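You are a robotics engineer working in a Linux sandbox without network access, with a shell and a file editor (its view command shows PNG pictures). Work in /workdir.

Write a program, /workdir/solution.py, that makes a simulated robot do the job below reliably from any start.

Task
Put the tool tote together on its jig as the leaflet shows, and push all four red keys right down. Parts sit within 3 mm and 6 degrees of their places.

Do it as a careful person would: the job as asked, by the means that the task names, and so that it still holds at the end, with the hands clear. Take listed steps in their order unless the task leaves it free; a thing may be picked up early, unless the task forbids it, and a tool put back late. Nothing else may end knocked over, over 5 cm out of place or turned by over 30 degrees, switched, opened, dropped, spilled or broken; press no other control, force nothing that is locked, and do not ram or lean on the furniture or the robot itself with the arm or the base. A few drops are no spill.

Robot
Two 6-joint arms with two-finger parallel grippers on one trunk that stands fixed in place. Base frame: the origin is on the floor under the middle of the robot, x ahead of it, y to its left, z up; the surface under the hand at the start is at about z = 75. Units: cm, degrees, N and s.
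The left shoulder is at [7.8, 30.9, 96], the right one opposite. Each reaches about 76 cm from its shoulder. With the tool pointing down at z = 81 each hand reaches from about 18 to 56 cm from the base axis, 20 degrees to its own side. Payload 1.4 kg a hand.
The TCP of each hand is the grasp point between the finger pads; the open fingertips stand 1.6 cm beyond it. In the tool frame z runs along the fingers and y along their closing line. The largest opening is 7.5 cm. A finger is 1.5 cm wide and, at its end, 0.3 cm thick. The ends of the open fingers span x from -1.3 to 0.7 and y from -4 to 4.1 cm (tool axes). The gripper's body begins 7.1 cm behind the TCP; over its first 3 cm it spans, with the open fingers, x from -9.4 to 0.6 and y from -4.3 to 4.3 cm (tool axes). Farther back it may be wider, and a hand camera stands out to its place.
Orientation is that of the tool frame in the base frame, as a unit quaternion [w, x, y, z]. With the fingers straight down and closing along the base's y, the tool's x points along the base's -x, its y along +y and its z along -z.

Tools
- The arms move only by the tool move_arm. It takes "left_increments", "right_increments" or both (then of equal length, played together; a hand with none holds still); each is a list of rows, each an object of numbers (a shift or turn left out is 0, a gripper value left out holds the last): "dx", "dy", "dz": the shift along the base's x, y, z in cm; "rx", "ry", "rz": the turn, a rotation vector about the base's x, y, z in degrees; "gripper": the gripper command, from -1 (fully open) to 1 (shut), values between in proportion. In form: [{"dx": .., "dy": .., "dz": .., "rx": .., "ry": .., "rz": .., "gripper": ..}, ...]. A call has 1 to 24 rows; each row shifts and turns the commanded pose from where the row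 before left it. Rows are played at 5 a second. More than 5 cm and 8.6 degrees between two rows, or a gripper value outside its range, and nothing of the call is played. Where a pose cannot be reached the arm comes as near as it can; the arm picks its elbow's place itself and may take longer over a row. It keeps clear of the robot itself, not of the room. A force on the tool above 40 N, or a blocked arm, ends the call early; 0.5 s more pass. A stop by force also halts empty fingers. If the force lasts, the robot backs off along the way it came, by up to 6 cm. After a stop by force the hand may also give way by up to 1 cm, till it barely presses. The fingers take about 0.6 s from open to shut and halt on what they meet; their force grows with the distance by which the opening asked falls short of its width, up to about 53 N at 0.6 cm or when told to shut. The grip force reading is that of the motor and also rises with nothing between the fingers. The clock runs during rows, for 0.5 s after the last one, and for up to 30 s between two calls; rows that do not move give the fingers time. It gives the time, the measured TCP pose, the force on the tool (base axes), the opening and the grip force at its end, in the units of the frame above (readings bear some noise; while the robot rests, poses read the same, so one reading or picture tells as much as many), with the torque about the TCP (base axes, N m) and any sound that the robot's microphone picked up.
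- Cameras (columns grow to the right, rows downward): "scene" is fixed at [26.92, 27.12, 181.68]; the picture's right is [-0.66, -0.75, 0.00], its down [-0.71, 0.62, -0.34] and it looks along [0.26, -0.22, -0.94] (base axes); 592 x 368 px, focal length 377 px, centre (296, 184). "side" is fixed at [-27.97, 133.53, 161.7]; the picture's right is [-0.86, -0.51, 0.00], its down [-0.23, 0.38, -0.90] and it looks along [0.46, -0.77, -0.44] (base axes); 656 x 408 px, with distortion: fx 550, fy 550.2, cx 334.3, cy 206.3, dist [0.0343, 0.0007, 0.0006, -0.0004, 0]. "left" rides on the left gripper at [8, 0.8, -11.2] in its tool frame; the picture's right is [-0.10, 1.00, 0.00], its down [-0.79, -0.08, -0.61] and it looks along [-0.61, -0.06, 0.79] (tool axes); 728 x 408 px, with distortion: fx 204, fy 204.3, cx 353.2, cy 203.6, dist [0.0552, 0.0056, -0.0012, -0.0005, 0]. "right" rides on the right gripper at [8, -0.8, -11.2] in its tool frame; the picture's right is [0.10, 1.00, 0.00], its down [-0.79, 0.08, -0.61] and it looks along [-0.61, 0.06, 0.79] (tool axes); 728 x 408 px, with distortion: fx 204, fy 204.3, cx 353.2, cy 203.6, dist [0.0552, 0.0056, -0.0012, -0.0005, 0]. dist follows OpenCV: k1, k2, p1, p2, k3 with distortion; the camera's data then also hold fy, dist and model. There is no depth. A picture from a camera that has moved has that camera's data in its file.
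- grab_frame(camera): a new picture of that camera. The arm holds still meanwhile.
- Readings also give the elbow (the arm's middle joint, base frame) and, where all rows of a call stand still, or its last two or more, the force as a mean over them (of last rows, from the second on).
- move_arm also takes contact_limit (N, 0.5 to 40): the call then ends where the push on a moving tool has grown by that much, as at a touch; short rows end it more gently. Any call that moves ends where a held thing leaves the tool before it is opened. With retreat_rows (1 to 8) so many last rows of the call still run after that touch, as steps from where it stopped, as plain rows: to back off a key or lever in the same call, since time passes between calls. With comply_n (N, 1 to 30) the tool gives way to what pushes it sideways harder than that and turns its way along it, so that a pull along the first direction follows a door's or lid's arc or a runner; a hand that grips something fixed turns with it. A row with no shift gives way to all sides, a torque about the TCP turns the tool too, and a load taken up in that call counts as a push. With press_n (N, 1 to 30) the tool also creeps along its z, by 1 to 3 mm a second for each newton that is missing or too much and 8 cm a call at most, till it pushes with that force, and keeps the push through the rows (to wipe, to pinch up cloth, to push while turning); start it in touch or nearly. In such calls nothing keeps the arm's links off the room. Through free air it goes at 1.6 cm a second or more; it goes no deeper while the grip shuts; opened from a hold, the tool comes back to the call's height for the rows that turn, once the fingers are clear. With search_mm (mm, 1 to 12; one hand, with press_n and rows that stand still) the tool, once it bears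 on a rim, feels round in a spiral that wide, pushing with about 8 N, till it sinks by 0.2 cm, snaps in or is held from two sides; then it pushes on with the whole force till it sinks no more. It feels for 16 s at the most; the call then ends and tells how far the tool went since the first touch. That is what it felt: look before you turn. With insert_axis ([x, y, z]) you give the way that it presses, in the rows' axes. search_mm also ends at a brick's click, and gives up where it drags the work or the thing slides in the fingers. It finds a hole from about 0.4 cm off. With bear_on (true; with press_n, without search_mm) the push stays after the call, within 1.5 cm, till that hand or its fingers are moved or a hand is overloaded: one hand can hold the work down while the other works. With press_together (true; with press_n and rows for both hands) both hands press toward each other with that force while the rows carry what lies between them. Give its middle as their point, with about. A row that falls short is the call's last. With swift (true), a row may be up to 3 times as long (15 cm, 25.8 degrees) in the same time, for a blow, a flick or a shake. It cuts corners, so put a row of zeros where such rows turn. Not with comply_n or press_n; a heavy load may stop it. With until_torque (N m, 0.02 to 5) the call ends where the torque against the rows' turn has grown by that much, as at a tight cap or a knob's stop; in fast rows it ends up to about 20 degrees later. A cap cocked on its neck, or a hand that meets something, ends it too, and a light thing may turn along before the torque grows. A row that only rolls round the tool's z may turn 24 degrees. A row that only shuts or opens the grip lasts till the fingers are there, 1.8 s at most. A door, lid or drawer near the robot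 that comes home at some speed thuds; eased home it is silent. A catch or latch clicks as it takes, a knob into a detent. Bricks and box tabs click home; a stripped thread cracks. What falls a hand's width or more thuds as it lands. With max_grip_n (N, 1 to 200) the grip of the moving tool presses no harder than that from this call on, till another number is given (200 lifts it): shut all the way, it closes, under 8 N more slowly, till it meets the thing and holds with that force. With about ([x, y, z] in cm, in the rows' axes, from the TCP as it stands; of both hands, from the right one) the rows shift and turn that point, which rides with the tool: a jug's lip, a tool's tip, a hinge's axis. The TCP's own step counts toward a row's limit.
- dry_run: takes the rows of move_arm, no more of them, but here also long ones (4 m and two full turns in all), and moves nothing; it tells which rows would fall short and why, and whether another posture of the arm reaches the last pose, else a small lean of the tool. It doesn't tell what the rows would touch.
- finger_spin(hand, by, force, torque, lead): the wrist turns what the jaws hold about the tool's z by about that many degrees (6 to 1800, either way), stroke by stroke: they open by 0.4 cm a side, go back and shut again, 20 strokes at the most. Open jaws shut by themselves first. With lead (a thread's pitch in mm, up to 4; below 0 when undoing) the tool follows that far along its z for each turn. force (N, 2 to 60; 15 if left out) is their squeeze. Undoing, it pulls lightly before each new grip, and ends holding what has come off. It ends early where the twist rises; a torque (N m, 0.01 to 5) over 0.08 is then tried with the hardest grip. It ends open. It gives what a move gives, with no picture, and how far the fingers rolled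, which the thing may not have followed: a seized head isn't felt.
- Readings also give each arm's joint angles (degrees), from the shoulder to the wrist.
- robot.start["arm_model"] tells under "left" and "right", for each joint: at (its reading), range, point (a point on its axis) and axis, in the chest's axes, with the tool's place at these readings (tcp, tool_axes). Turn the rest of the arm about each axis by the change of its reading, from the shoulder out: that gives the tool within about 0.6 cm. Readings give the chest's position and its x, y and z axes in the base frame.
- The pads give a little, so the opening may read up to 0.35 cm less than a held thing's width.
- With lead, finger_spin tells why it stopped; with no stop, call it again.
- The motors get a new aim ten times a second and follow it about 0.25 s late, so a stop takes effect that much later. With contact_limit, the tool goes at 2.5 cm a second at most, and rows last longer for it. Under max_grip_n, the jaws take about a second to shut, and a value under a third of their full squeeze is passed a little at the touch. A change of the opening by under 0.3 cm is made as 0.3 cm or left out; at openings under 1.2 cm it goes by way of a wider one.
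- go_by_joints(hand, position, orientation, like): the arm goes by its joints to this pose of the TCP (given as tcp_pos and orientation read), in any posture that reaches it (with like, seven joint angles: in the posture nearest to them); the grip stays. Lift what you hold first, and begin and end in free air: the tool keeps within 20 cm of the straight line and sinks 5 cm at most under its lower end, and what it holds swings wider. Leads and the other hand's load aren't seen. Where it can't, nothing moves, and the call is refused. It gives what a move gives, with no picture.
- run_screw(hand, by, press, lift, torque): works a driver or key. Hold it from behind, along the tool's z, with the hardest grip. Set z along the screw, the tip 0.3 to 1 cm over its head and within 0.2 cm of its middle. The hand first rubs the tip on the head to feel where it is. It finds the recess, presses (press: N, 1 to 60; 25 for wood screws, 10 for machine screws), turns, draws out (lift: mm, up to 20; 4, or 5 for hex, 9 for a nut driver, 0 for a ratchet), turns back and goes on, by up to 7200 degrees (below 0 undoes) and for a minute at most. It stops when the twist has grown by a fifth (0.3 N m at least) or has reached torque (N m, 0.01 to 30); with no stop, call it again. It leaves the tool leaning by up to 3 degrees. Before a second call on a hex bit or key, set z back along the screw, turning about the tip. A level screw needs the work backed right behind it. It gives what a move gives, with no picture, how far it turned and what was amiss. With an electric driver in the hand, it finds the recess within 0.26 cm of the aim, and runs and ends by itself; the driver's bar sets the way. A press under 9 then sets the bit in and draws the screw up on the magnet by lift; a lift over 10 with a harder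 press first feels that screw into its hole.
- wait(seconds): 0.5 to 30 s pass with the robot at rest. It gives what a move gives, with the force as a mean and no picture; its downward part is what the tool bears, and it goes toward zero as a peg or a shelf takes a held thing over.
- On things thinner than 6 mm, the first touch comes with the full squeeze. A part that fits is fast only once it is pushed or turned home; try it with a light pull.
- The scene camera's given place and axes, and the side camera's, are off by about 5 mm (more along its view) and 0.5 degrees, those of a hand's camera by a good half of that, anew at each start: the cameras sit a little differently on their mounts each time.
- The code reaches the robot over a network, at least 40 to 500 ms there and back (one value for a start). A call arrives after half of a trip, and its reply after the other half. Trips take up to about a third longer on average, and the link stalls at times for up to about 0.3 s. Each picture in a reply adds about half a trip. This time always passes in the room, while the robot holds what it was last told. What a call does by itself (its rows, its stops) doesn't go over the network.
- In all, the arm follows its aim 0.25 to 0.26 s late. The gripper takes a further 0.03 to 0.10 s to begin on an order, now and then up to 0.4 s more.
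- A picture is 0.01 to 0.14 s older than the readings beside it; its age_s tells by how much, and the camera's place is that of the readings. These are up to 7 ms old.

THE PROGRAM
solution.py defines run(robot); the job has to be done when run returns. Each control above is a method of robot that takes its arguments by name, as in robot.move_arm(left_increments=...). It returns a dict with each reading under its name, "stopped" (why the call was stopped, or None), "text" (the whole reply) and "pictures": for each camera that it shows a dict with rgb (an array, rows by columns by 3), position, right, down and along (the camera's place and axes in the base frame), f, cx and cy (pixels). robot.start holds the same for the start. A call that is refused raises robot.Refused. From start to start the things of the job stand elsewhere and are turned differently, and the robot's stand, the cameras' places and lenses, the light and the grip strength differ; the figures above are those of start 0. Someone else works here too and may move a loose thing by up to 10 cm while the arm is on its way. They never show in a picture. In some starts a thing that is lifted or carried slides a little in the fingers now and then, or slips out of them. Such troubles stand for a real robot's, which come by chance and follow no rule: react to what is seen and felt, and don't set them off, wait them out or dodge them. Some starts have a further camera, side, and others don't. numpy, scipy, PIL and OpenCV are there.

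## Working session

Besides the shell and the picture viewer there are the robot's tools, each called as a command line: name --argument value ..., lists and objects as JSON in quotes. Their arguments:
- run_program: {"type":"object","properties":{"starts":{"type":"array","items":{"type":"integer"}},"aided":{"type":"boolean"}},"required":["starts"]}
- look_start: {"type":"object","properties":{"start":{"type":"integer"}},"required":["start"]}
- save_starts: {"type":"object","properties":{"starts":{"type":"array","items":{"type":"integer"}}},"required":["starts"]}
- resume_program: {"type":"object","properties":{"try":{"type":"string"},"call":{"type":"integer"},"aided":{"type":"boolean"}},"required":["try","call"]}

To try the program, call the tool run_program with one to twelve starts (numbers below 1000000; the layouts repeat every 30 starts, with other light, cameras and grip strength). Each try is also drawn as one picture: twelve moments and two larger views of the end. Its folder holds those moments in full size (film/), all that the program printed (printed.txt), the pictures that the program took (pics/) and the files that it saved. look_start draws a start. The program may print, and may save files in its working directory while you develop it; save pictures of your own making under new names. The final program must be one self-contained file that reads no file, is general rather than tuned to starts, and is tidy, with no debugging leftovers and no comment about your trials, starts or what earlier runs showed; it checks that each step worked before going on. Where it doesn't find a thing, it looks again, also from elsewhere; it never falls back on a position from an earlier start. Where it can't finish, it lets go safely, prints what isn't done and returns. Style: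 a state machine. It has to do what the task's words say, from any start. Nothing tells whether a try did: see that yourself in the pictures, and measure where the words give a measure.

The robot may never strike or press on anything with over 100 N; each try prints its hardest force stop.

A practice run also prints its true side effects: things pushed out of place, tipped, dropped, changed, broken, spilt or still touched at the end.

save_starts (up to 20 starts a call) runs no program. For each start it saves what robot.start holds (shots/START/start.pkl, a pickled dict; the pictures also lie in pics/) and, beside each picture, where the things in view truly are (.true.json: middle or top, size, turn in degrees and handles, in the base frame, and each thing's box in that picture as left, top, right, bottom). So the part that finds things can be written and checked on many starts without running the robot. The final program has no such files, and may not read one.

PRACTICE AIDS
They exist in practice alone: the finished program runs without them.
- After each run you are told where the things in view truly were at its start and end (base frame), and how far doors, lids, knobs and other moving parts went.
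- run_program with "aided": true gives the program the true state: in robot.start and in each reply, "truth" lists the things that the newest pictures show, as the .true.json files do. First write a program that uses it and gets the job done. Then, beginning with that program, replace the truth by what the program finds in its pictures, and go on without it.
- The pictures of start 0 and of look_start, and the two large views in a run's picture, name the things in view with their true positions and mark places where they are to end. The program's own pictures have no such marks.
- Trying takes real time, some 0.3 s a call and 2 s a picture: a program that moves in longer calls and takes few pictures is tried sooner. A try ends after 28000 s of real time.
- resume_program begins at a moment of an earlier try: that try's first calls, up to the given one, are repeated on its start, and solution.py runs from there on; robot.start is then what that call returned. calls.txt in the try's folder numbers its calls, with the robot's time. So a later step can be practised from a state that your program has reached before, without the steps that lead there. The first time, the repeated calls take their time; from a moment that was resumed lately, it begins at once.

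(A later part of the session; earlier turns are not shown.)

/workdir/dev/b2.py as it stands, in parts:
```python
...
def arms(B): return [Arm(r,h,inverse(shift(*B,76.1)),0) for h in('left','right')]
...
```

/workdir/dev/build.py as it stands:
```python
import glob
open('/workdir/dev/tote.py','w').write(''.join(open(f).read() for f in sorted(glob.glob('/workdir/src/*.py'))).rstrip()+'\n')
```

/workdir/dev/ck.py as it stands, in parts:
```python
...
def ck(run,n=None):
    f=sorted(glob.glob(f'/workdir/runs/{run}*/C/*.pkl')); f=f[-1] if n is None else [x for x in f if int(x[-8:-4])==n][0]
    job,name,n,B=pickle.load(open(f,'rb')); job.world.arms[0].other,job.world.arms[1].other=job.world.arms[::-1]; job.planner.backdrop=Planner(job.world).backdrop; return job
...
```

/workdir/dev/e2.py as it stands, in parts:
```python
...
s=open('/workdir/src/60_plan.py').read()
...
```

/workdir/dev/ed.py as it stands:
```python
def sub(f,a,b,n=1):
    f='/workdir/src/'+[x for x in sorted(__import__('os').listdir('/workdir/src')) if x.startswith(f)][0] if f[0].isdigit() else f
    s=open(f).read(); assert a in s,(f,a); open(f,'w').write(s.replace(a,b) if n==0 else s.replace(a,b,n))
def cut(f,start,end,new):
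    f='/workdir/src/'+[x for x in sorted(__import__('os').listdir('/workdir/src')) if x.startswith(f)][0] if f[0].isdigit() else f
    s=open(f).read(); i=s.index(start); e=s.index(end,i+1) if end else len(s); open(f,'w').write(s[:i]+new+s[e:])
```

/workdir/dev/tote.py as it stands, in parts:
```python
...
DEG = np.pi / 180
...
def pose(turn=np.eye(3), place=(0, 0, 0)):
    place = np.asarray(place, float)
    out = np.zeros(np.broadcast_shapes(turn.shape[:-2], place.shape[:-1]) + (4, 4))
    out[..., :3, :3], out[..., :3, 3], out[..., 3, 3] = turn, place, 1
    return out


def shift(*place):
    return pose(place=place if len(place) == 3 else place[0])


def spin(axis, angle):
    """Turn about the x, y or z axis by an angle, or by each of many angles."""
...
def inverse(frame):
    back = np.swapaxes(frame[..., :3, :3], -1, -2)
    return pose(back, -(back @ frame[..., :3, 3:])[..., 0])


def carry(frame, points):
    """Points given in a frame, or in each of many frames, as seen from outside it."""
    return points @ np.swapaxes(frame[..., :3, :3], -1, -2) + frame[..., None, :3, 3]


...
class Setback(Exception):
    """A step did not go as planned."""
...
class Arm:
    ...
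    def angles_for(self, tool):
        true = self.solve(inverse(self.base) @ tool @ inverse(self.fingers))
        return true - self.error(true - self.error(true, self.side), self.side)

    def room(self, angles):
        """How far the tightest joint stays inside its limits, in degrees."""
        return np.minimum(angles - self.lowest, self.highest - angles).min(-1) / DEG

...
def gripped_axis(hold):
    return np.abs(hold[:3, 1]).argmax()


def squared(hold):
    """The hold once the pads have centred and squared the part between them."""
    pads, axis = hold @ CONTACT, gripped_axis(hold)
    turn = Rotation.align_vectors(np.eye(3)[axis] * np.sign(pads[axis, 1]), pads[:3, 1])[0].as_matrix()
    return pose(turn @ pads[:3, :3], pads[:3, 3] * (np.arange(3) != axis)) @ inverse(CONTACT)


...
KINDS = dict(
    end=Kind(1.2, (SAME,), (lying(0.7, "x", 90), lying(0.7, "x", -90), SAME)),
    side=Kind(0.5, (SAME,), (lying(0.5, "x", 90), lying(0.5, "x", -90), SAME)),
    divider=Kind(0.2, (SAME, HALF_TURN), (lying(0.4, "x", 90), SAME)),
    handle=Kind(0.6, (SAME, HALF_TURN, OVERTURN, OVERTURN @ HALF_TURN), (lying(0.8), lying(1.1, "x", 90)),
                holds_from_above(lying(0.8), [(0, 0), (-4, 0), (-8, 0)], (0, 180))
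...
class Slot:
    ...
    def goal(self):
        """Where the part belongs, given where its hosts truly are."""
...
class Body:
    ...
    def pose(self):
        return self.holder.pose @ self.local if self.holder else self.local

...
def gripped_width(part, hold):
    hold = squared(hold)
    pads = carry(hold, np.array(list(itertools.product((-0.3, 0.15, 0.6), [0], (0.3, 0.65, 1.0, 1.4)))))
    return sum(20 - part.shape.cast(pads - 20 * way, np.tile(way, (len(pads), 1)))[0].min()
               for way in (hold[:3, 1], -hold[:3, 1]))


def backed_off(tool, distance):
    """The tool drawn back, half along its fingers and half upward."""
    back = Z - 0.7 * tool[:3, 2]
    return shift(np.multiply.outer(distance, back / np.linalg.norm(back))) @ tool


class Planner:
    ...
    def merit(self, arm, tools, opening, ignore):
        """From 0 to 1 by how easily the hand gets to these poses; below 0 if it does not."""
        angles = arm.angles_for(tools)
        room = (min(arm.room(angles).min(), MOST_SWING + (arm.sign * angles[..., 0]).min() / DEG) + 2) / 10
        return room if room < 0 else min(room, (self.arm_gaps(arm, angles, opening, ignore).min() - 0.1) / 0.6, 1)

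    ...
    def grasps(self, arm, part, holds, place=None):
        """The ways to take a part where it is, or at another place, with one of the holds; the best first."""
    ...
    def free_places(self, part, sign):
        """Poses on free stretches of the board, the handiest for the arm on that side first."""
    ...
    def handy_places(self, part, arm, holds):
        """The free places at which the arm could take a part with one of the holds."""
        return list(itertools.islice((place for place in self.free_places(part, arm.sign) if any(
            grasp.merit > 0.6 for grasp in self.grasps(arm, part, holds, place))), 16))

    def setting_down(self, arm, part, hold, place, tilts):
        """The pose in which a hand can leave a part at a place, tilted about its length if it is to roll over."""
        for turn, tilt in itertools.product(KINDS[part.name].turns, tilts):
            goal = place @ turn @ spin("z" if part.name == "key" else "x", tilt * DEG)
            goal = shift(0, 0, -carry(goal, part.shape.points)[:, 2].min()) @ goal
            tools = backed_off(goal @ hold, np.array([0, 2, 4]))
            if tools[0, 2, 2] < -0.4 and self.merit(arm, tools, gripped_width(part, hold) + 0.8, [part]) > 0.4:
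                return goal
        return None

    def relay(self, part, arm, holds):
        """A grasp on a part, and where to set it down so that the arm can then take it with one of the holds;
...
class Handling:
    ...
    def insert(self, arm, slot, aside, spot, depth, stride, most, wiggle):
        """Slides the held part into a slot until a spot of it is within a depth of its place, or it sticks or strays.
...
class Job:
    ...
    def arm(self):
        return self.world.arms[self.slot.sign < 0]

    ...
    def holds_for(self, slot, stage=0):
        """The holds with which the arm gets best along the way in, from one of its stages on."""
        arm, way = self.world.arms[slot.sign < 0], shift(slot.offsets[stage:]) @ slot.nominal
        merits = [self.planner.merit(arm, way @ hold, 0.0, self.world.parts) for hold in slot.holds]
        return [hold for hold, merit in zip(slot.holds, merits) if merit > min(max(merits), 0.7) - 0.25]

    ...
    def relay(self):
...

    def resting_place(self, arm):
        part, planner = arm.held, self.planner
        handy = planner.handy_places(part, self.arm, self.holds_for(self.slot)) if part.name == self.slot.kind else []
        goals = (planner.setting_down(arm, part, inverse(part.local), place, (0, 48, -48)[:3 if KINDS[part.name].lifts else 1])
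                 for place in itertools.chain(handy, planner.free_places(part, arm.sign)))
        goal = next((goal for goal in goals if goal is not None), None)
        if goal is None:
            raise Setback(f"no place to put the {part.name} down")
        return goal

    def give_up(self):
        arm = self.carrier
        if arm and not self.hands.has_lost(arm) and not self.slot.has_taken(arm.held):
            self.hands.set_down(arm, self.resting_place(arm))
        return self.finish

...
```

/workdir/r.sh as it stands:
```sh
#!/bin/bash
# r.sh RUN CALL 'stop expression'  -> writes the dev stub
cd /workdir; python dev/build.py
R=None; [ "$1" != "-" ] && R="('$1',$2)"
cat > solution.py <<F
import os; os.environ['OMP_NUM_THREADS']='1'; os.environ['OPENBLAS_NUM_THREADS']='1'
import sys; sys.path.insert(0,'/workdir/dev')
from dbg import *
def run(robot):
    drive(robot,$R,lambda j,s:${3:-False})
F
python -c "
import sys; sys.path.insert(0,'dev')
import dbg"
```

```bash
cd /workdir && ./r.sh - - "j.slot.label=='far side'" && cat src/45_leaflet.py
```

```text
# ---------------------------------------------------------------- what the leaflet asks for

CONTACT = shift(0.15, 0, 1.0)
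SAME, HALF_TURN, QUARTER_TURN = np.eye(4), spin("z", np.pi), spin("z", np.pi / 2)
OVERTURN = spin("x", np.pi)


def centre_of(part):
    return part.pose @ shift((part.shape.low + part.shape.high) / 2)


def hold_at(spot, heading, lean, roll=0):
    """The tool whose pads meet at a spot."""
    return tool_at(spot, heading, lean, roll) @ inverse(CONTACT)


def lying(height, axis="x", angle=0):
    return shift(0, 0, height) @ spin(axis, angle * DEG)


def holds_from_above(rest, spots, headings, leans=(0, 15, 30), skews=((0, 0),)):
    """Holds on a part that lies on the board, with the fingertips just clear of the board.

    A skew turns the fingers off the part's axes: about the vertical, and to the side."""
    return tuple(inverse(rest) @ shift(*spot, 0.2 + 0.6 * (np.cos(lean * DEG) + abs(np.sin(lean * DEG))) + 0.022 * abs(tilt))
                 @ spin("z", (heading + turn) * DEG) @ spin("x", tilt * DEG) @ hold_at((0, 0, 0), 0, lean)
                 for turn, tilt in skews for spot in spots for lean in leans for heading in headings)


def gripped_axis(hold):
    return np.abs(hold[:3, 1]).argmax()


def squared(hold):
    """The hold once the pads have centred and squared the part between them."""
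    pads, axis = hold @ CONTACT, gripped_axis(hold)
    turn = Rotation.align_vectors(np.eye(3)[axis] * np.sign(pads[axis, 1]), pads[:3, 1])[0].as_matrix()
    return pose(turn @ pads[:3, :3], pads[:3, 3] * (np.arange(3) != axis)) @ inverse(CONTACT)


class Kind(NamedTuple):
    """Weight, the turns that leave such a part the same, the ways in which it can lie on the board
    with the likeliest first, and holds that serve to move it about."""
    weight: float
    turns: tuple
    rests: tuple
    lifts: tuple = ()


KEY_FLAT, KEY_ON_EDGE = lying(0.7, "x", 90), lying(1.1, "y", 90)
ANY_LEAN, TURNED = (0, 15, 30, 45, -12), ((0, 0), (20, 0), (-20, 0))
SKEWED = TURNED + tuple(itertools.product((0, 20, -20), (14, -14)))
KINDS = dict(
    end=Kind(1.2, (SAME,), (lying(0.7, "x", 90), lying(0.7, "x", -90), SAME)),
    side=Kind(0.5, (SAME,), (lying(0.5, "x", 90), lying(0.5, "x", -90), SAME)),
    divider=Kind(0.2, (SAME, HALF_TURN), (lying(0.4, "x", 90), SAME)),
    handle=Kind(0.6, (SAME, HALF_TURN, OVERTURN, OVERTURN @ HALF_TURN), (lying(0.8), lying(1.1, "x", 90)),
                holds_from_above(lying(0.8), [(0, 0), (-4, 0), (-8, 0)], (0, 180))
                + holds_from_above(lying(0.4, "x", 90), [(0, 0), (-4, 0)], (0, 180))),
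    key=Kind(0.05, (SAME, HALF_TURN), (KEY_FLAT, KEY_ON_EDGE),
             holds_from_above(KEY_FLAT, [(0, -1.3)], (90, -90), ANY_LEAN)
             + holds_from_above(lying(0.4, "y", 90), [(1.3, 0)], (0, 180), ANY_LEAN)
             + holds_from_above(KEY_FLAT, [(0, 0)], (0, 180), (0, -12, -24), TURNED)
             + holds_from_above(KEY_ON_EDGE, [(0, 0)], (90, -90), ANY_LEAN)
             + holds_from_above(KEY_FLAT, [(0, -2.1), (0, 1.2)], (90, -90), ANY_LEAN, SKEWED)))

HANDLE_END_HOLDS = [inverse(QUARTER_TURN) @ hold_at((0, 13.8, 0.1), -90, lean) for lean in (35, 28, 42, 20, 13)]


class Fit(NamedTuple):
    """How far short of its place a part is once its hosts guide it, how far it can then be off its line,
    and how loosely it sits in the end."""
    entry: float
    play: float
    slack: np.ndarray


FITS = dict(end=Fit(4.2, 0.7, spread((0.05, 0.15, 0.01), (0.4, 0.1, 1.0))),
            key=Fit(1.8, 0.6, spread((0.04, 0.08, 0.3), (1.5, 0.5, 1.0))),
            side=Fit(7.3, 0.38, spread((0.06, 0.1, 0.12), (0.5, 0.8, 0.3))),
            divider=Fit(4.2, 0.45, spread((0.08, 0.08, 0.12), (0.8, 0.5, 0.8))),
            handle=Fit(24.5, 1.0, spread((0.06, 0.2, 0.04), (0.2, 1.0, 0.3))))


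class Slot:
    """The place of one part in the tote: which hand fits it, by what way and with which holds,
    and the spots of the parts already there that take it."""

    def __init__(self, label, kind, sign, goal, way, tools, hosts):
        self.label, self.kind, self.sign, self.nominal, self.hosts = label, kind, sign, goal, hosts
        self.offsets = np.array(way, float)
        self.holds = [inverse(goal) @ tool for tool in tools]
        self.part, self.setbacks, self.relays = None, 0, 0

    @property
    def goal(self):
        """Where the part belongs, given where its hosts truly are."""
        spots = np.array([spot for _, spot in self.hosts], float)
        moves = np.array([carry(host.part.pose @ inverse(host.nominal), spot[None])[0] - spot
                          for (host, _), spot in zip(self.hosts, spots)])
        span = spots[-1] - spots[0]
        turn = np.cross(span, moves[-1] - moves[0]) / (span @ span + 1e-9)
        step = np.r_[moves.mean(0) * (1, 1, self.kind in ("key", "handle")), turn * (self.kind == "handle", 0, 1)]
        return shift(spots.mean(0)) @ twist(step) @ shift(-spots.mean(0)) @ self.nominal

    @property
    def way(self):
        return shift(self.offsets) @ self.goal

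    @property
    def inward(self):
        return -np.sign(self.offsets[-2]) * np.eye(3)[np.abs(self.offsets[-2]).argmax()]

    def short_by(self, part):
        """How far a part still has to slide in."""
        return (self.goal - part.pose)[:3, 3] @ self.inward

    def astray(self, part):
        """Above 1 if a part is farther off the line into its place than it could be in there."""
        offset = apart(self.goal, part.pose)
        return max(np.abs(offset[:3] * (self.inward == 0)).max() / FITS[self.kind].play, np.linalg.norm(offset[3:]) / (12 * DEG))

    def is_near(self, part):
        return self.astray(part) < 4 and -1 < self.short_by(part) < FITS[self.kind].entry + 5

    def has_taken(self, part):
        return self.astray(part) < 1 and -1 < self.short_by(part) < FITS[self.kind].entry + 0.25

    def seats(self, part):
        """Where else on its way in a part that was left there may have come to rest."""
        depths = np.unique(np.maximum(self.short_by(part) + np.array([-99, -1.2, -0.6, 0, 0.6, 1.2]), 0))
        return shift(np.outer(-depths, self.inward)) @ self.goal

    def is_met(self):
        """Whether the part sits in its place."""
        offset = apart(self.goal @ inverse(self.part.pose) @ centre_of(self.part), centre_of(self.part))
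        return offset[:3] @ self.inward < 0.22 and np.linalg.norm(offset[:3]) < 0.6 and np.linalg.norm(offset[3:]) < 6 * DEG


def leaflet():
    """The slots in the order of the leaflet; sign is 1 for the left hand and -1 for the right."""
    names = {1: "left", -1: "right"}
    bottom = Slot("bottom", "bottom", 1, SAME, [], [], [])

    def end(s):
        return Slot(f"{names[s]} end", "end", s, shift(0, s * END_Y, 0) @ (SAME if s > 0 else HALF_TURN),
                    [(0, 5.6 * s, 2.4), (0, 5.4 * s, 0), (0, 0, 0)],
                    [hold_at((-0.8, s * END_Y, 9), 0, lean) for lean in (35, 45, 25)], [(bottom, (0, 14 * s, 3))])

    def key(s, host, level):
        return Slot(f"{names[s]} key of the {host.label}", "key", s, shift(0, s * KEY_Y, level - KEY_NECK),
                    [(0, 0.4 * s, 4.2), (0, 0, 0)],
                    [hold_at((0, s * (KEY_Y + 0.3), level + 1.3), -90 * s, lean, 180) for lean in (45, 40, 50)],
                    [(host, (0, s * KEY_Y, level))])

    def side(name, s, y, grips):
        return Slot(f"{name} side", "side", -1, shift(s * SIDE_X, 0, FLOOR) @ spin("z", -s * np.pi / 2),
                    [(0, 0, 9), (0, 0, 4.6), (0, 0, 0)], [hold_at((s * SIDE_X, y, FLOOR + z), 90, lean) for z, lean in grips],
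                    [(host, (s * SIDE_X, 10.5 * host.sign, 10)) for host in ends])

    def divider(s):
        return Slot(f"{names[s]} divider", "divider", 1, shift(0, s * DIVIDER_Y, FLOOR), [(0, 0, 6), (0, 0, 0)],
                    [hold_at((x, s * DIVIDER_Y, FLOOR + z), 0, lean)
                     for x, z, lean in ((0, 3.6, 40), (0, 3.6, 48), (-1.2, 3.9, 55), (-2, 4.0, 55), (-1.6, 4.1, 62))],
                    [(host, (0.98 * host.nominal[0, 3], s * DIVIDER_Y, 8.8)) for host in sides])

    ends = [end(1), end(-1)]
    sides = [side("far", 1, 0, ((3.7, 60), (3.7, 58), (4.2, 66))), side("near", -1, -1, ((3.7, 32), (3.7, 40), (3.7, 50)))]
    handle = Slot("handle", "handle", 1, shift(0, 0, HANDLE_Z) @ QUARTER_TURN, [(0, 28.6, 0), (0, 12, 0)],
                  [hold_at((0, 2.4, HANDLE_Z + 0.2), -90, lean) for lean in (30, 22, 38, 15)],
                  [(host, (0, END_Y * host.sign, HANDLE_Z)) for host in ends])
    return [bottom, *ends, key(1, bottom, FLOOR), key(-1, bottom, FLOOR), *sides, divider(-1), divider(1),
            handle, key(1, handle, HANDLE_Z + 0.8), key(-1, handle, HANDLE_Z + 0.8)]
```

run_program --starts '[30]' --aided true

```text
start 30: the program ran to its end; ended at 543 s after 337 calls; force stops 0; side effects: none; picture: runs/052_start30/film.png
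truly, at the start (base frame, cm): tote end middle [56.5, -29.2, 83.4], turned -90.0 degrees; tote handle middle [50.5, 38.5, 76.9], turned -172.0 degrees; tote end middle [56.5, 15.2, 83.4], turned 90.0 degrees; tenon key middle [46.9, 28.2, 76.8], turned -107.0 degrees; tote side middle [51.5, -37.0, 78.6], turned 0.0 degrees; tenon key middle [45.8, 20.2, 76.8], turned 57.0 degrees; tote side middle [51.5, -43.0, 78.6], turned 180.0 degrees; tenon key middle [47.5, 14.7, 76.8], turned -30.0 degrees; tote divider middle [56.5, 22.0, 78.5], turned 0.0 degrees; tenon key middle [39.6, 7.3, 76.8], turned 135.0 degrees; tote divider middle [56.5, 27.5, 78.5], turned 0.0 degrees; tote bottom middle [51.5, -7.0, 78.7], turned -90.0 degrees; tool tote jig board middle [49.0, -7.0, 77.2], turned -90.0 degrees
truly, at the end (base frame, cm): tote end middle [51.4, -17.7, 83.4], turned -90.0 degrees; tote handle middle [50.5, 38.5, 76.9], turned -172.0 degrees; tote end middle [51.5, 3.8, 83.4], turned 90.0 degrees; tenon key middle [51.5, -19.0, 79.7], turned 90.0 degrees; tote side middle [51.5, -37.0, 78.6], turned 0.0 degrees; tenon key middle [45.8, 20.2, 76.8], turned 56.0 degrees; tote side middle [51.5, -43.0, 78.6], turned 180.0 degrees; tenon key middle [51.6, 5.2, 79.7], turned -90.0 degrees; tote divider middle [56.5, 22.0, 78.5], turned 0.0 degrees; tenon key middle [39.6, 7.3, 76.8], turned 134.0 degrees; tote divider middle [56.5, 27.5, 78.5], turned 0.0 degrees; tote bottom middle [51.5, -6.9, 78.7], turned -90.0 degrees; tool tote jig board middle [49.0, -7.0, 77.2], turned -90.0 degrees
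right key of the bottom, fetch: the key is no longer where it was
```

```bash
cd /workdir && sed -n 225,262p runs/051_start30/calls.txt | tr '\n' ';' | cut -c1-1500; ls runs/051_start30/ runs/051_start30/pics | tail -50 | tr '\n' ' '
```

```text
225 361.2 s move_arm;226 363.7 s move_arm;227 363.9 s grab_frame;228 365.4 s move_arm;229 366.3 s move_arm;230 367.2 s move_arm;231 368.1 s move_arm;232 368.9 s move_arm;233 369.1 s grab_frame;234 372.2 s move_arm;235 374.1 s move_arm;236 374.3 s grab_frame;237 382.3 s dry_run;238 384.4 s move_arm;239 386.9 s move_arm;240 389.0 s move_arm;241 389.1 s grab_frame;242 396.8 s dry_run;243 401.1 s move_arm;244 402.6 s move_arm;245 402.7 s grab_frame;246 404.8 s move_arm;247 404.9 s grab_frame;248 407.1 s move_arm;249 408.6 s move_arm;250 408.7 s grab_frame;251 411.1 s move_arm;252 411.4 s dry_run;253 411.8 s dry_run;254 417.4 s move_arm;255 422.9 s move_arm;256 424.3 s move_arm;257 424.5 s grab_frame;258 425.7 s grab_frame;259 427.9 s move_arm;260 428.1 s grab_frame;261 429.2 s grab_frame;262 431.3 s move_arm;
273_left.json 273_left.png 279_left.json 279_left.png 283_left.json 283_left.png 285_left.json 285_left.png 289_left.json 289_left.png 296_right.json 296_right.png 297_left.json 297_left.png 299_right.json 299_right.png 300_left.json 300_left.png 303_right.json 303_right.png 304_left.json 304_left.png 306_right.json 306_right.png 307_left.json 307_left.png 309_right.json 309_right.png 310_left.json 310_left.png 312_right.json 312_right.png 313_left.json 313_left.png 315_right.json 315_right.png 316_left.json 316_left.png 318_right.json 318_right.png 319_left.json 319_left.png 321_right.json 321_right.png 322_left.json 322_left.png 325_right.json 325_right.png 326_left.json 326_left.png 
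```

```bash
cd /workdir && ls runs/051_start30/pics/*.png | tail -32 | xargs -n1 basename | tr '\n' ' '; python - <<'E'
import cv2,numpy as np
ns=['273_left','279_left','283_left','285_left','289_left','296_right','297_left','325_right','326_left']
ims=[cv2.imread(f'/workdir/runs/051_start30/pics/{n}.png')[::-1,::-1].copy() for n in ns]
for i,n in zip(ims,ns): cv2.putText(i,n,(5,20),0,0.7,(0,255,255),2)
g=np.vstack([np.hstack(ims[k:k+3]) for k in (0,3,6)])
cv2.imwrite('/workdir/v/a.png',cv2.resize(g,None,fx=.8,fy=.8,interpolation=cv2.INTER_AREA))
E
```

```text
246_left.png 247_right.png 248_left.png 252_left.png 253_right.png 263_left.png 270_left.png 273_left.png 279_left.png 283_left.png 285_left.png 289_left.png 296_right.png 297_left.png 299_right.png 300_left.png 303_right.png 304_left.png 306_right.png 307_left.png 309_right.png 310_left.png 312_right.png 313_left.png 315_right.png 316_left.png 318_right.png 319_left.png 321_right.png 322_left.png 325_right.png 326_left.png 
```

View /workdir/v/a.png

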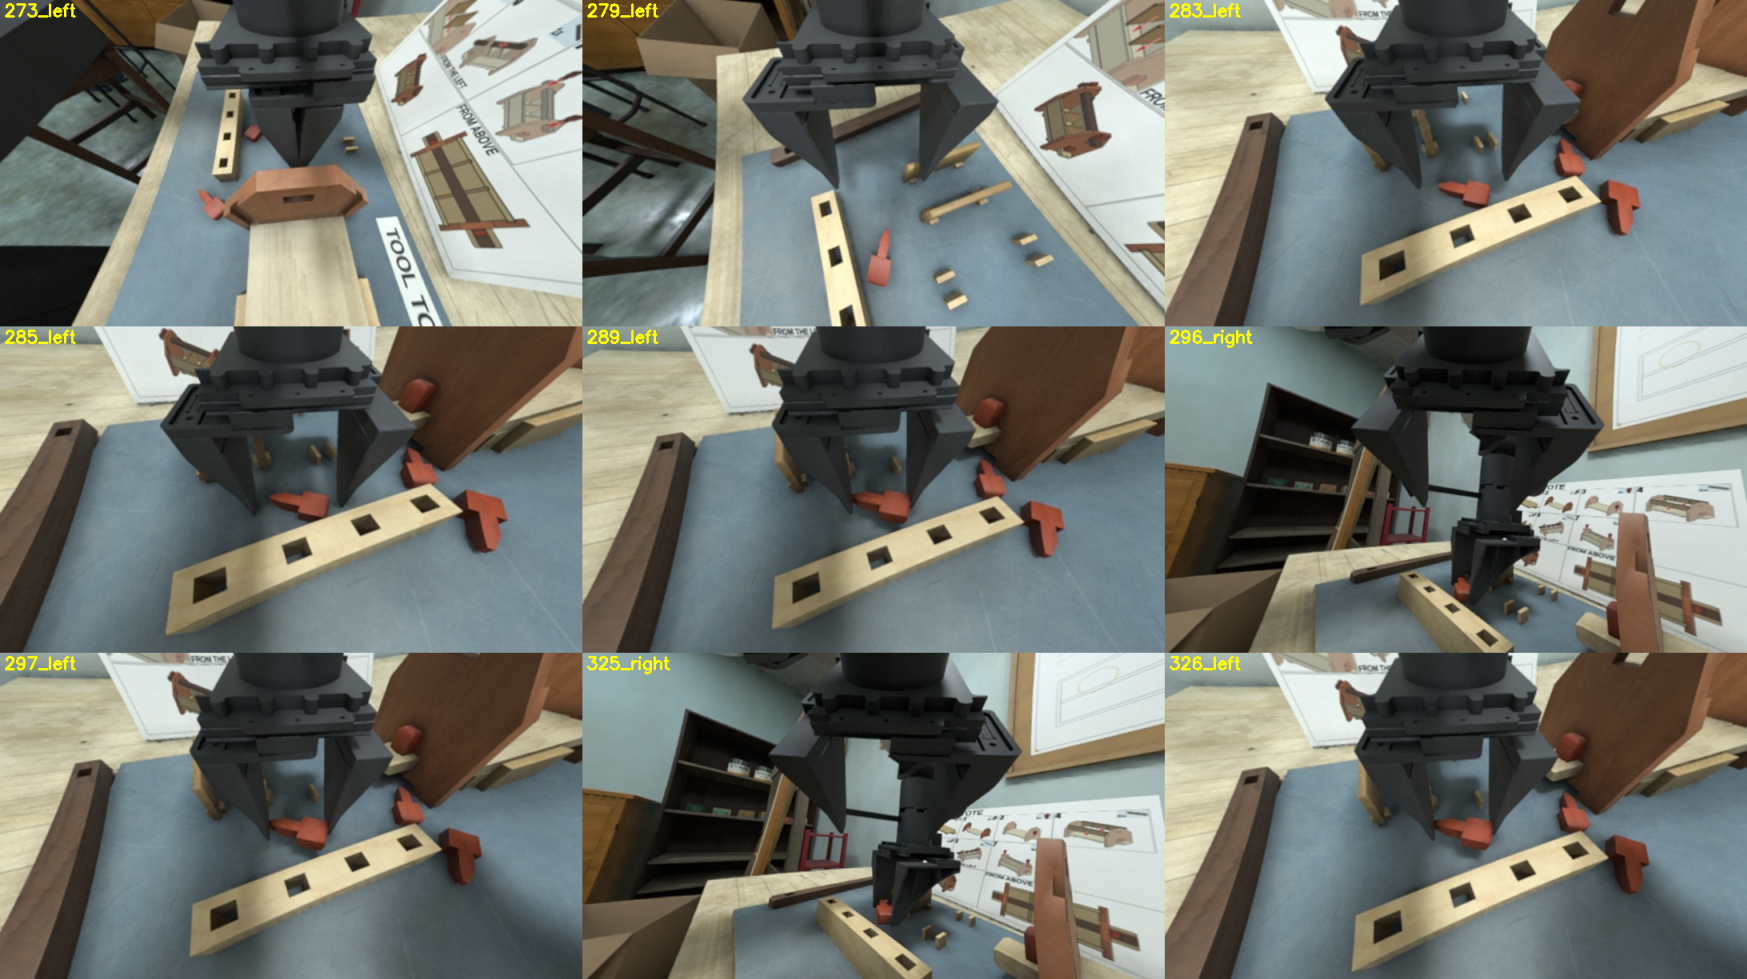

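```bash
cd /workdir && grep "==\|##\| took\| find" runs/052_start30/log.txt | tail -32; cat dev/ck.py; sed -n '/^def key_shape/,/^def /p' src/20_shapes.py; sed -n '/^def slid/,/^def \|^class /p' src/*.py
```

```text
[154] == relay left key of the bottom t=244
[168]  find key (-13.13 3.01 0.58) [0.02 1.   0.  ] yaw -20 true(-13.1 3.0 0.7 y-117 t90) est-true(-0.03 0.01 -0.12)
[168] == fetch left key of the bottom t=267
[176]  took left key merit 0.73 open 4.4 []
[178] == carry_over left key of the bottom t=280
[183] == fit_key left key of the bottom t=295
[204] == release left key of the bottom t=317
[208] == seat_key left key of the bottom t=324 (0.12 0.00 0.00 | -0.4 0.1 -0.4) true(0.1 12.1 3.6 y-91 t0) est-true(0.02 0.00 0.00)
[227] == check_fit left key of the bottom t=353 (0.12 0.00 0.01 | -0.4 0.1 -0.4) true(0.1 12.1 3.6 y-91 t0) est-true(0.02 0.00 0.01)
[227] == next_slot left key of the bottom t=353 (0.12 0.00 0.01 | -0.4 0.1 -0.4) true(0.1 12.1 3.6 y-91 t0) est-true(0.02 0.00 0.01)
[227] == fetch right key of the bottom t=353
[232]  find key (-4.59 35.18 0.64) [ 0.  1. -0.] yaw -105 true(-4.6 35.2 0.7 y-106 t90) est-true(0.01 -0.02 -0.06)
[232] == fetch right key of the bottom t=367
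[241]  took left key merit 1.00 open 4.4 [1]
[243] == relay right key of the bottom t=385
[264]  find key (-12.94 -3.03 0.66) [-0.03  1.    0.  ] yaw 20 true(-13.0 -3.0 0.7 y-177 t90) est-true(0.06 -0.03 -0.04)
[264] == fetch right key of the bottom t=426
[268]  find key (-12.61 -9.00 0.53) [0.   1.   0.03] yaw 13 true(-12.9 -9.0 0.7 y-162 t90) est-true(0.29 0.00 -0.17)
[268] ## right key of the bottom, fetch: the key is no longer where it was
[268] == recover right key of the bottom t=432
[270] == next_slot right key of the bottom t=436
[270] == fetch right key of the bottom t=436
[276]  find key (-12.85 -8.99 0.70) [0. 1. 0.] yaw 14 true(-12.9 -9.0 0.7 y-162 t90) est-true(0.05 0.01 0.00)
[276] == fetch right key of the bottom t=446
[287]  took right key merit 1.00 open 4.4 []
[289] == carry_over right key of the bottom t=464
[294] == fit_key right key of the bottom t=478
[316] == release right key of the bottom t=505
[320] == seat_key right key of the bottom t=511 (-0.08 0.05 0.05 | 0.9 0.2 -0.1) true(0.0 -12.1 3.6 y90 t0) est-true(-0.08 0.05 0.05)
[337] == check_fit right key of the bottom t=542 (-0.08 0.05 0.05 | 0.9 0.2 -0.1) true(0.0 -12.0 3.6 y90 t0) est-true(-0.08 -0.05 0.05)
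[337] == next_slot right key of the bottom t=542 (-0.08 0.05 0.05 | 0.9 0.2 -0.1) true(0.0 -12.0 3.6 y90 t0) est-true(-0.08 -0.05 0.05)
[337] == fetch far side t=542
import sys,glob; sys.path.insert(0,'/workdir/dev')
from dbg import *
def ck(run,n=None):
    f=sorted(glob.glob(f'/workdir/runs/{run}*/C/*.pkl')); f=f[-1] if n is None else [x for x in f if int(x[-8:-4])==n][0]
    job,name,n,B=pickle.load(open(f,'rb')); job.world.arms[0].other,job.world.arms[1].other=job.world.arms[::-1]; job.planner.backdrop=Planner(job.world).backdrop; return job
def why(pl,arm,goal,opening=None):
    load=carry(arm.held.local,arm.held.shape.outline) if arm.held else None; widest=max(arm.opening,opening or 0)
    for level in (-9,3,6,9,12,15,18,21,25):
        legs=pl.way(arm,goal,level,widest,load)
        print(level,'up',pl.arm_gaps(arm,legs[0],arm.opening,load=load).round(1)[:12],'across %.1f'%pl.arm_gaps(arm,legs[1],widest,load=load).min(),'down',pl.arm_gaps(arm,legs[2],opening or arm.opening,load=load).round(1)[-12:])
def key_shape():
    """The head is up and broad along x."""
    shank = box(-0.5, 0.5, -0.69, 0.69, -2.6, KEY_NECK)
    shank = bevel(shank, "xz", (0.2, -2.6), (0.5, -1.4), MIRROR_ONE)
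    shank = bevel(shank, "yz", (0.38, -2.6), (0.69, -1.4), MIRROR_ONE)
    head = bevel(box(-1.1, 1.1, -0.7, 0.7, KEY_NECK, 2.6), "yz", (0.44, 2.6), (0.7, 2.34), MIRROR_ONE)
    return Shape([shank, bevel(head, "xz", (0.84, 2.6), (1.1, 2.34), MIRROR_ONE)], "red", pitch=0.15)


def holder_shape(inner, outer, slot, width, height):
def slid(part):
    """How far a part may have moved between the pads, in their axes; a small one can also sit askew."""
    return spread((0.5, 0.02, 0.5), (3, 6, 3) if part.name == "key" else (0.3, 6, 0.5))


def unrest(frame, shape):
```

```bash
cd /workdir && cat > dev/c9.py <<'E'
from ck import *
j=ck('052_start30',227); w=j.world; pl=j.planner
j.slot=[s for s in j.slots if s.part is None][0]
k=min([p for p in w.parts if p.name=='key'],key=lambda p:np.linalg.norm(p.pose[:2,3]-(-5.7,27.2)))
print(k.pose)
L=KINDS['key'].lifts
for g in pl.grasps(w.arms[0],k,L)[:12]: print('%.2f'%g.merit,[i for i,h in enumerate(L) if h is g.hold],g.opening,gripped_axis(g.hold))
r=pl.relay(k,j.arm,j.holds_for(j.slot)); g,goal=r
print('%.2f'%g.merit,[i for i,h in enumerate(L) if h is g.hold],g.opening,goal)
a=g.arm; print('room',a.room(a.angles_for(goal@squared(g.hold))),np.degrees(a.angles_for(goal@squared(g.hold))))
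for g in [g for g in pl.grasps(w.arms[0],k,L) if gripped_axis(g.hold)==2][:3]:
  for ang in (0,10,20,30,45,60,90,-10,-20,-30,-45,-60,-90):
    hold=spin('z',ang*DEG)@squared(g.hold)
    n=sum(pl.setting_down(a,k,hold,p,(0,48,-48)) is not None for p in list(pl.free_places(k,1)))
    print([i for i,h in enumerate(L) if h is g.hold],ang,'width %.2f'%gripped_width(k,hold),n)
E
cd dev && OMP_NUM_THREADS=1 python c9.py
```

```text
[[ 0.83 -0.01 -0.56 -5.68]
 [-0.56  0.01 -0.83 27.21]
 [ 0.01  1.   -0.    0.71]
 [ 0.    0.    0.    1.  ]]
0.98 [26] 7.4 2
0.95 [60] 3.2 0
0.93 [78] 3.2 0
0.87 [139] 3.2 0
0.85 [122] 3.2 0
0.85 [58] 2.4 0
0.84 [160] 3.2 0
0.82 [146] 3.2 0
0.79 [120] 2.4 0
0.78 [58] 3.2 0
0.76 [158] 2.4 0
0.74 [178] 2.4 0
0.98 [26] 7.4 [[  0.34   0.    -0.94 -13.  ]
 [ -0.94   0.    -0.34   2.  ]
 [  0.     1.     0.     0.7 ]
 [  0.     0.     0.     1.  ]]
room 14.561705607462173 [-49.44  68.33  29.56  80.04   1.64  21.71]
[26] 0 width 5.20 29
[26] 10 width 5.20 28
[26] 20 width 5.20 31
[26] 30 width 5.20 29
[26] 45 width 5.20 29
[26] 60 width 5.20 31
[26] 90 width 5.20 21
[26] -10 width 5.20 29
[26] -20 width 5.20 29
[26] -30 width 5.20 30
[26] -45 width 5.20 24
[26] -60 width 5.20 11
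[26] -90 width 5.20 21
[20] 0 width 5.20 29
[20] 10 width 5.20 28
[20] 20 width 5.20 31
[20] 30 width 5.20 29
[20] 45 width 5.20 29
[20] 60 width 5.20 31
[20] 90 width 5.20 21
[20] -10 width 5.20 29
[20] -20 width 5.20 29
[20] -30 width 5.20 30
[20] -45 width 5.20 24
[20] -60 width 5.20 11
[20] -90 width 5.20 21
```

```bash
cd /workdir && for f in runs/0[34]*/log.txt runs/05*/log.txt; do grep -A14 " took .* key .*open \(7.4\|6.6\|6.0\)" $f | grep " took\|watch\|##" | head -4 | cut -c1-170 | sed "s|^|$(echo $f | cut -d/ -f2) |"; done | tail -50
```

```text
035_start5 [669]  watch key at (-16.68 -8.80 -10.62 | -0.7 -127.4 -127.1) inhand (0.02 -0.01 -0.04 | 0.0 0.3 0.1) true(-16.6 3.1 2.2 y175 t90) est-true(-0.06 -0.01 -0.04)
035_start5 [671]  watch key at (-16.59 -8.76 -11.64 | -0.6 -126.8 -127.4) inhand (-0.00 -0.01 -0.05 | -0.0 0.5 0.3) true(-16.6 3.1 1.2 y170 t89) est-true(0.03 0.03 -0.06)
043_start12 [624]  took left key merit 0.98 open 7.4 [20]
043_start12 [626]  watch key at (-1.85 19.25 -9.79 | 89.7 3.3 6.6) inhand (-0.01 -0.03 -0.07 | 0.8 -1.2 -0.4) true(-1.9 31.4 3.1 y108 t90) est-true(0.10 -0.00 -0.06)
043_start12 [631]  watch key at (-13.04 -9.22 -10.57 | 59.3 -83.9 -83.7) inhand (-0.01 -0.03 -0.04 | 0.5 -0.9 -0.5) true(-12.9 3.0 2.3 y55 t91) est-true(-0.09 -0.07 -0.07)
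043_start12 [633]  watch key at (-13.08 -9.09 -11.67 | 58.5 -83.4 -83.9) inhand (-0.03 -0.03 -0.03 | 0.4 -0.8 -0.4) true(-13.0 3.1 1.2 y76 t90) est-true(-0.03 -0.03 -0.07)
043_start21 [631]  took left key merit 0.97 open 7.4 [30]
043_start21 [633]  watch key at (-5.80 14.72 -10.46 | 101.5 -27.5 -19.6) inhand (-0.14 -0.05 0.31 | -14.3 -1.7 11.5) true(-5.9 26.9 2.7 y147 t90) est-true(0.14 -0.20 -0.35)
043_start21 [638]  watch key at (-12.99 -8.97 -10.36 | 58.2 -84.0 -83.4) inhand (-0.11 -0.05 0.26 | -13.7 -2.1 11.8) true(-12.7 3.1 2.7 y154 t76) est-true(-0.25 -0.09 -0.25)
043_start21 [640]  watch key at (-12.96 -8.85 -11.52 | 58.4 -83.8 -83.7) inhand (-0.09 -0.05 0.22 | -13.6 -2.4 11.9) true(-12.7 3.2 1.5 y152 t76) est-true(-0.22 -0.07 -0.21)
043_start4 [623]  took left key merit 0.98 open 7.4 [21]
043_start4 [625]  watch key at (-5.68 24.55 -10.06 | 63.4 -78.3 -78.6) inhand (-0.05 -0.01 -0.10 | 0.0 0.1 -0.0) true(-5.7 36.6 2.8 y53 t90) est-true(0.05 0.01 -0.05)
043_start4 [630]  watch key at (-12.99 1.12 -10.45 | 59.1 -84.0 -83.7) inhand (-0.05 -0.01 -0.09 | 0.1 0.0 -0.0) true(-13.0 13.1 2.4 y-19 t90) est-true(0.05 0.06 -0.05)
043_start4 [632]  watch key at (-13.09 1.01 -11.50 | 58.9 -83.8 -83.8) inhand (-0.05 -0.01 -0.09 | 0.1 -0.1 -0.1) true(-13.0 13.0 1.4 y-117 t90) est-true(-0.05 0.06 -0.10)
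043_start9 [715]  took left key merit 0.98 open 7.4 [20]
043_start9 [717]  watch key at (-5.72 36.15 -10.13 | 89.6 12.1 13.2) inhand (-0.07 -0.00 -0.05 | 0.1 -0.8 -0.1) true(-5.9 24.0 2.7 y-175 t90) est-true(0.07 0.08 -0.06)
043_start9 [722]  watch key at (-13.13 9.08 -10.45 | 66.9 -73.1 -72.9) inhand (-0.07 -0.01 -0.04 | -0.0 -0.8 0.1) true(-13.2 -2.9 2.4 y84 t90) est-true(-0.04 -0.08 -0.07)
043_start9 [724]  watch key at (-12.88 8.78 -11.47 | 66.4 -73.3 -72.8) inhand (-0.07 -0.01 -0.04 | -0.0 -0.9 0.1) true(-12.9 -3.2 1.4 y94 t90) est-true(-0.09 -0.09 -0.09)
044_start17 [715]  took left key merit 0.98 open 7.4 [20]
044_start17 [717]  watch key at (-19.80 11.06 -9.94 | 71.2 67.5 67.9) inhand (-0.08 -0.01 0.02 | -0.0 -0.0 0.1) true(-19.8 23.1 2.9 y156 t90) est-true(-0.03 0.07 -0.04)
044_start17 [723]  watch key at (-12.78 -9.08 -10.69 | 58.9 -83.4 -83.5) inhand (-0.09 -0.01 0.02 | 0.0 -0.1 0.0) true(-12.8 3.1 2.1 y89 t90) est-true(-0.02 -0.07 0.01)
044_start17 [725]  watch key at (-12.93 -9.04 -11.53 | 58.6 -83.7 -83.6) inhand (-0.09 -0.01 0.03 | 0.0 -0.2 -0.1) true(-12.9 3.1 1.3 y82 t90) est-true(-0.06 -0.04 -0.02)
044_start20 [143]  took left key merit 0.98 open 7.4 [20]
044_start20 [145]  watch key at (0.15 13.66 -0.83 | 83.8 40.1 41.6) inhand (-0.00 -0.01 0.10 | 0.1 0.0 -0.2) true(0.1 25.7 2.8 y44 t90) est-true(-0.02 -0.00 -0.02)
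044_start20 [151]  watch key at (-13.13 -9.07 -1.34 | 58.6 -84.2 -83.9) inhand (-0.01 -0.02 0.11 | 0.0 -0.1 -0.2) true(-13.2 2.9 2.3 y66 t90) est-true(-0.01 0.07 -0.02)
044_start20 [153]  watch key at (-12.87 -9.05 -2.36 | 58.6 -83.8 -83.1) inhand (-0.01 -0.02 0.13 | 0.1 -0.2 -0.3) true(-12.9 2.9 1.2 y72 t90) est-true(-0.05 0.08 0.05)
045_start14 [741]  took left key merit 0.98 open 7.4 [22]
045_start14 [743]  watch key at (-16.57 19.84 -10.02 | 58.3 84.5 84.9) inhand (0.03 -0.00 -0.03 | 0.0 0.0 -0.1) true(-16.5 31.9 2.9 y38 t90) est-true(-0.07 0.03 -0.11)
045_start14 [749]  watch key at (-12.97 -9.27 -10.17 | 58.4 -84.6 -82.4) inhand (0.02 0.00 -0.04 | 0.0 -0.1 -0.1) true(-12.9 2.8 2.7 y-59 t91) est-true(-0.07 0.03 -0.06)
045_start14 [751]  watch key at (-13.10 -8.90 -11.52 | 58.4 -83.4 -84.2) inhand (0.02 0.00 -0.05 | 0.0 -0.2 -0.1) true(-13.1 3.2 1.3 y108 t89) est-true(0.00 -0.01 -0.01)
047_start16 [147]  took left key merit 0.98 open 7.4 [21]
047_start16 [149]  watch key at (-11.97 -3.82 -0.82 | 79.9 49.7 48.4) inhand (-0.02 -0.02 -0.02 | -0.0 -0.3 0.0) true(-11.9 8.3 2.9 y144 t90) est-true(-0.06 -0.03 -0.08)
047_start16 [155]  watch key at (-13.21 -14.04 -1.50 | 38.4 -103.4 -104.2) inhand (-0.02 -0.02 -0.01 | 0.0 -0.3 -0.0) true(-13.2 -1.9 2.2 y171 t89) est-true(0.01 -0.02 -0.07)
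047_start16 [157]  watch key at (-13.21 -14.15 -2.39 | 37.5 -103.8 -104.5) inhand (-0.02 -0.02 -0.01 | 0.1 -0.4 -0.1) true(-13.2 -2.0 1.3 y-177 t89) est-true(0.01 -0.02 -0.07)
047_start18 [724]  took left key merit 0.98 open 7.4 [21]
047_start18 [726]  watch key at (-5.98 18.63 -10.02 | 19.6 -117.2 -118.8) inhand (-0.02 -0.02 -0.03 | -0.0 -0.0 0.2) true(-6.0 30.8 2.8 y146 t90) est-true(0.07 0.04 -0.02)
047_start18 [731]  watch key at (-16.52 -9.15 -10.45 | -0.2 126.7 126.8) inhand (-0.02 -0.02 -0.03 | -0.0 -0.0 0.3) true(-16.5 3.1 2.4 y-175 t90) est-true(0.03 -0.04 -0.04)
047_start18 [733]  watch key at (-16.53 -9.10 -11.55 | -0.2 127.2 127.1) inhand (-0.03 -0.03 -0.04 | -0.0 -0.2 0.4) true(-16.5 3.2 1.3 y-176 t90) est-true(0.02 -0.09 -0.05)
047_start22 [714]  took left key merit 0.98 open 7.4 [21]
047_start22 [716]  watch key at (-5.58 17.36 -10.07 | 6.1 -125.3 -125.3) inhand (-0.04 -0.02 -0.15 | 0.1 0.1 -0.0) true(-5.5 29.3 2.8 y-132 t90) est-true(0.11 0.02 -0.06)
047_start22 [721]  watch key at (-13.21 1.09 -10.44 | 58.9 -84.1 -83.6) inhand (-0.04 -0.02 -0.15 | 0.2 0.1 -0.0) true(-13.0 13.0 2.4 y-89 t90) est-true(-0.03 0.05 -0.04)
047_start22 [723]  watch key at (-13.21 1.10 -11.57 | 58.8 -83.8 -83.7) inhand (-0.05 -0.02 -0.15 | 0.2 0.2 -0.0) true(-13.0 13.0 1.3 y-99 t90) est-true(-0.03 0.07 -0.06)
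047_start26 [652]  took left key merit 0.98 open 7.4 [20]
047_start26 [654]  watch key at (-4.68 25.59 -10.28 | 78.1 54.7 53.6) inhand (-0.03 -0.01 0.09 | 0.0 -0.2 0.0) true(-4.7 37.4 2.7 y-167 t91) est-true(0.11 0.15 -0.17)
047_start26 [660]  watch key at (-13.01 -9.15 -10.20 | 58.6 -83.8 -83.5) inhand (-0.05 -0.02 0.08 | 0.0 -0.3 -0.0) true(-12.9 2.9 2.8 y-17 t90) est-true(-0.01 -0.09 -0.20)
047_start26 [662]  watch key at (-13.13 -9.01 -11.56 | 58.8 -83.8 -83.8) inhand (-0.05 -0.01 0.08 | 0.1 -0.4 -0.1) true(-13.0 3.0 1.4 y75 t90) est-true(-0.04 -0.05 -0.16)
049_start23 [233]  took left key merit 0.98 open 7.4 [22]
049_start23 [235]  watch key at (-10.17 48.95 -0.73 | 69.5 -68.6 -69.7) inhand (0.01 -0.01 -0.01 | -0.0 -0.6 0.1) true(-10.2 36.9 3.0 y-174 t90) est-true(-0.05 -0.04 -0.08)
049_start23 [240]  watch key at (-12.82 18.99 -1.24 | 85.9 -31.6 -30.4) inhand (0.00 -0.01 -0.02 | -0.0 -0.7 0.0) true(-12.9 7.0 2.5 y-42 t90) est-true(-0.01 -0.10 -0.09)
049_start23 [242]  watch key at (-12.88 19.04 -2.35 | 85.6 -31.8 -31.3) inhand (0.00 -0.00 -0.02 | -0.0 -0.9 0.0) true(-13.0 7.0 1.4 y-65 t90) est-true(0.04 -0.04 -0.09)
```

```bash
cd /workdir && cp -r src src_bak10 && python - <<'E'
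import sys; sys.path.insert(0,'dev')
from ed import *
sub('60','''    def setting_down(self, arm, part, hold, place, tilts):
        """The pose in which a hand can leave a part at a place, tilted about its length if it is to roll over."""
        for turn, tilt in itertools.product(KINDS[part.name].turns, tilts):
            goal = place @ turn @ spin("z" if part.name == "key" else "x", tilt * DEG)
            goal = shift(0, 0, -carry(goal, part.shape.points)[:, 2].min()) @ goal
            tools = backed_off(goal @ hold, np.array([0, 2, 4]))
            if tools[0, 2, 2] < -0.4 and self.merit(arm, tools, gripped_width(part, hold) + 0.8, [part]) > 0.4:
''','''    def setting_down(self, arm, part, hold, place, tilts, height=0.0):
        """The pose in which a hand can leave a part at a place, tilted about its length if it is to roll over."""
        opening = (arm.width if arm.held else gripped_width(part, hold)) + 0.8
        for turn, tilt in itertools.product(KINDS[part.name].turns, tilts):
            goal = place @ turn @ spin("z" if part.name == "key" else "x", tilt * DEG)
            goal = shift(0, 0, height - carry(goal, part.shape.points)[:, 2].min()) @ goal
            tools = backed_off(goal @ hold, np.array([0, 2, 4]))
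            if tools[0, 2, 2] < -0.4 and self.merit(arm, tools, opening, [part]) > 0.4:
''')
cut('80','    def resting_place(self, arm):','    def give_up(self):','''    def resting_place(self, arm):
        """Where to put a part down as it is held; a little over the board if the fingers stand out below it."""
        part, planner = arm.held, self.planner
        handy = planner.handy_places(part, self.arm, self.holds_for(self.slot)) if part.name == self.slot.kind else []
        tilts, heights = ((0, 48, -48), (0, 0.5, 1.2)) if KINDS[part.name].lifts else ((0,), (0,))
        for height, place in itertools.product(heights, [*handy, *planner.free_places(part, arm.sign)]):
            goal = planner.setting_down(arm, part, inverse(part.local), place, tilts, height)
            if goal is not None:
                return goal
        raise Setback(f"no place to put the {part.name} down")

''')
E
./r.sh - - && cat >> dev/c9.py <<'E'
print('tilted')
g=pl.grasps(a,k,L)[0]
for ax in 'xy':
 for ang in (-25,-14,-7,7,14,25):
  k.holder=a; a.held=k; a.width=5.1; k.local=inverse(spin(ax,ang*DEG)@squared(g.hold))
  n=[sum(pl.setting_down(a,k,inverse(k.local),p,(0,48,-48),h) is not None for p in list(pl.free_places(k,1))) for h in (0,.5,1.2)]
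  print(ax,ang,n)
E
cd dev && sed -i 's/^for g in \[g for g.*/for g in []:/' c9.py && OMP_NUM_THREADS=1 python c9.py | tail -12
```

```text
x -25 [0, 12, 16]
x -14 [14, 21, 23]
x -7 [28, 28, 28]
x 7 [27, 26, 26]
x 14 [17, 26, 26]
x 25 [0, 15, 23]
y -25 [20, 26, 26]
y -14 [28, 28, 28]
y -7 [28, 29, 29]
y 7 [29, 29, 29]
y 14 [31, 32, 33]
y 25 [24, 35, 36]
```

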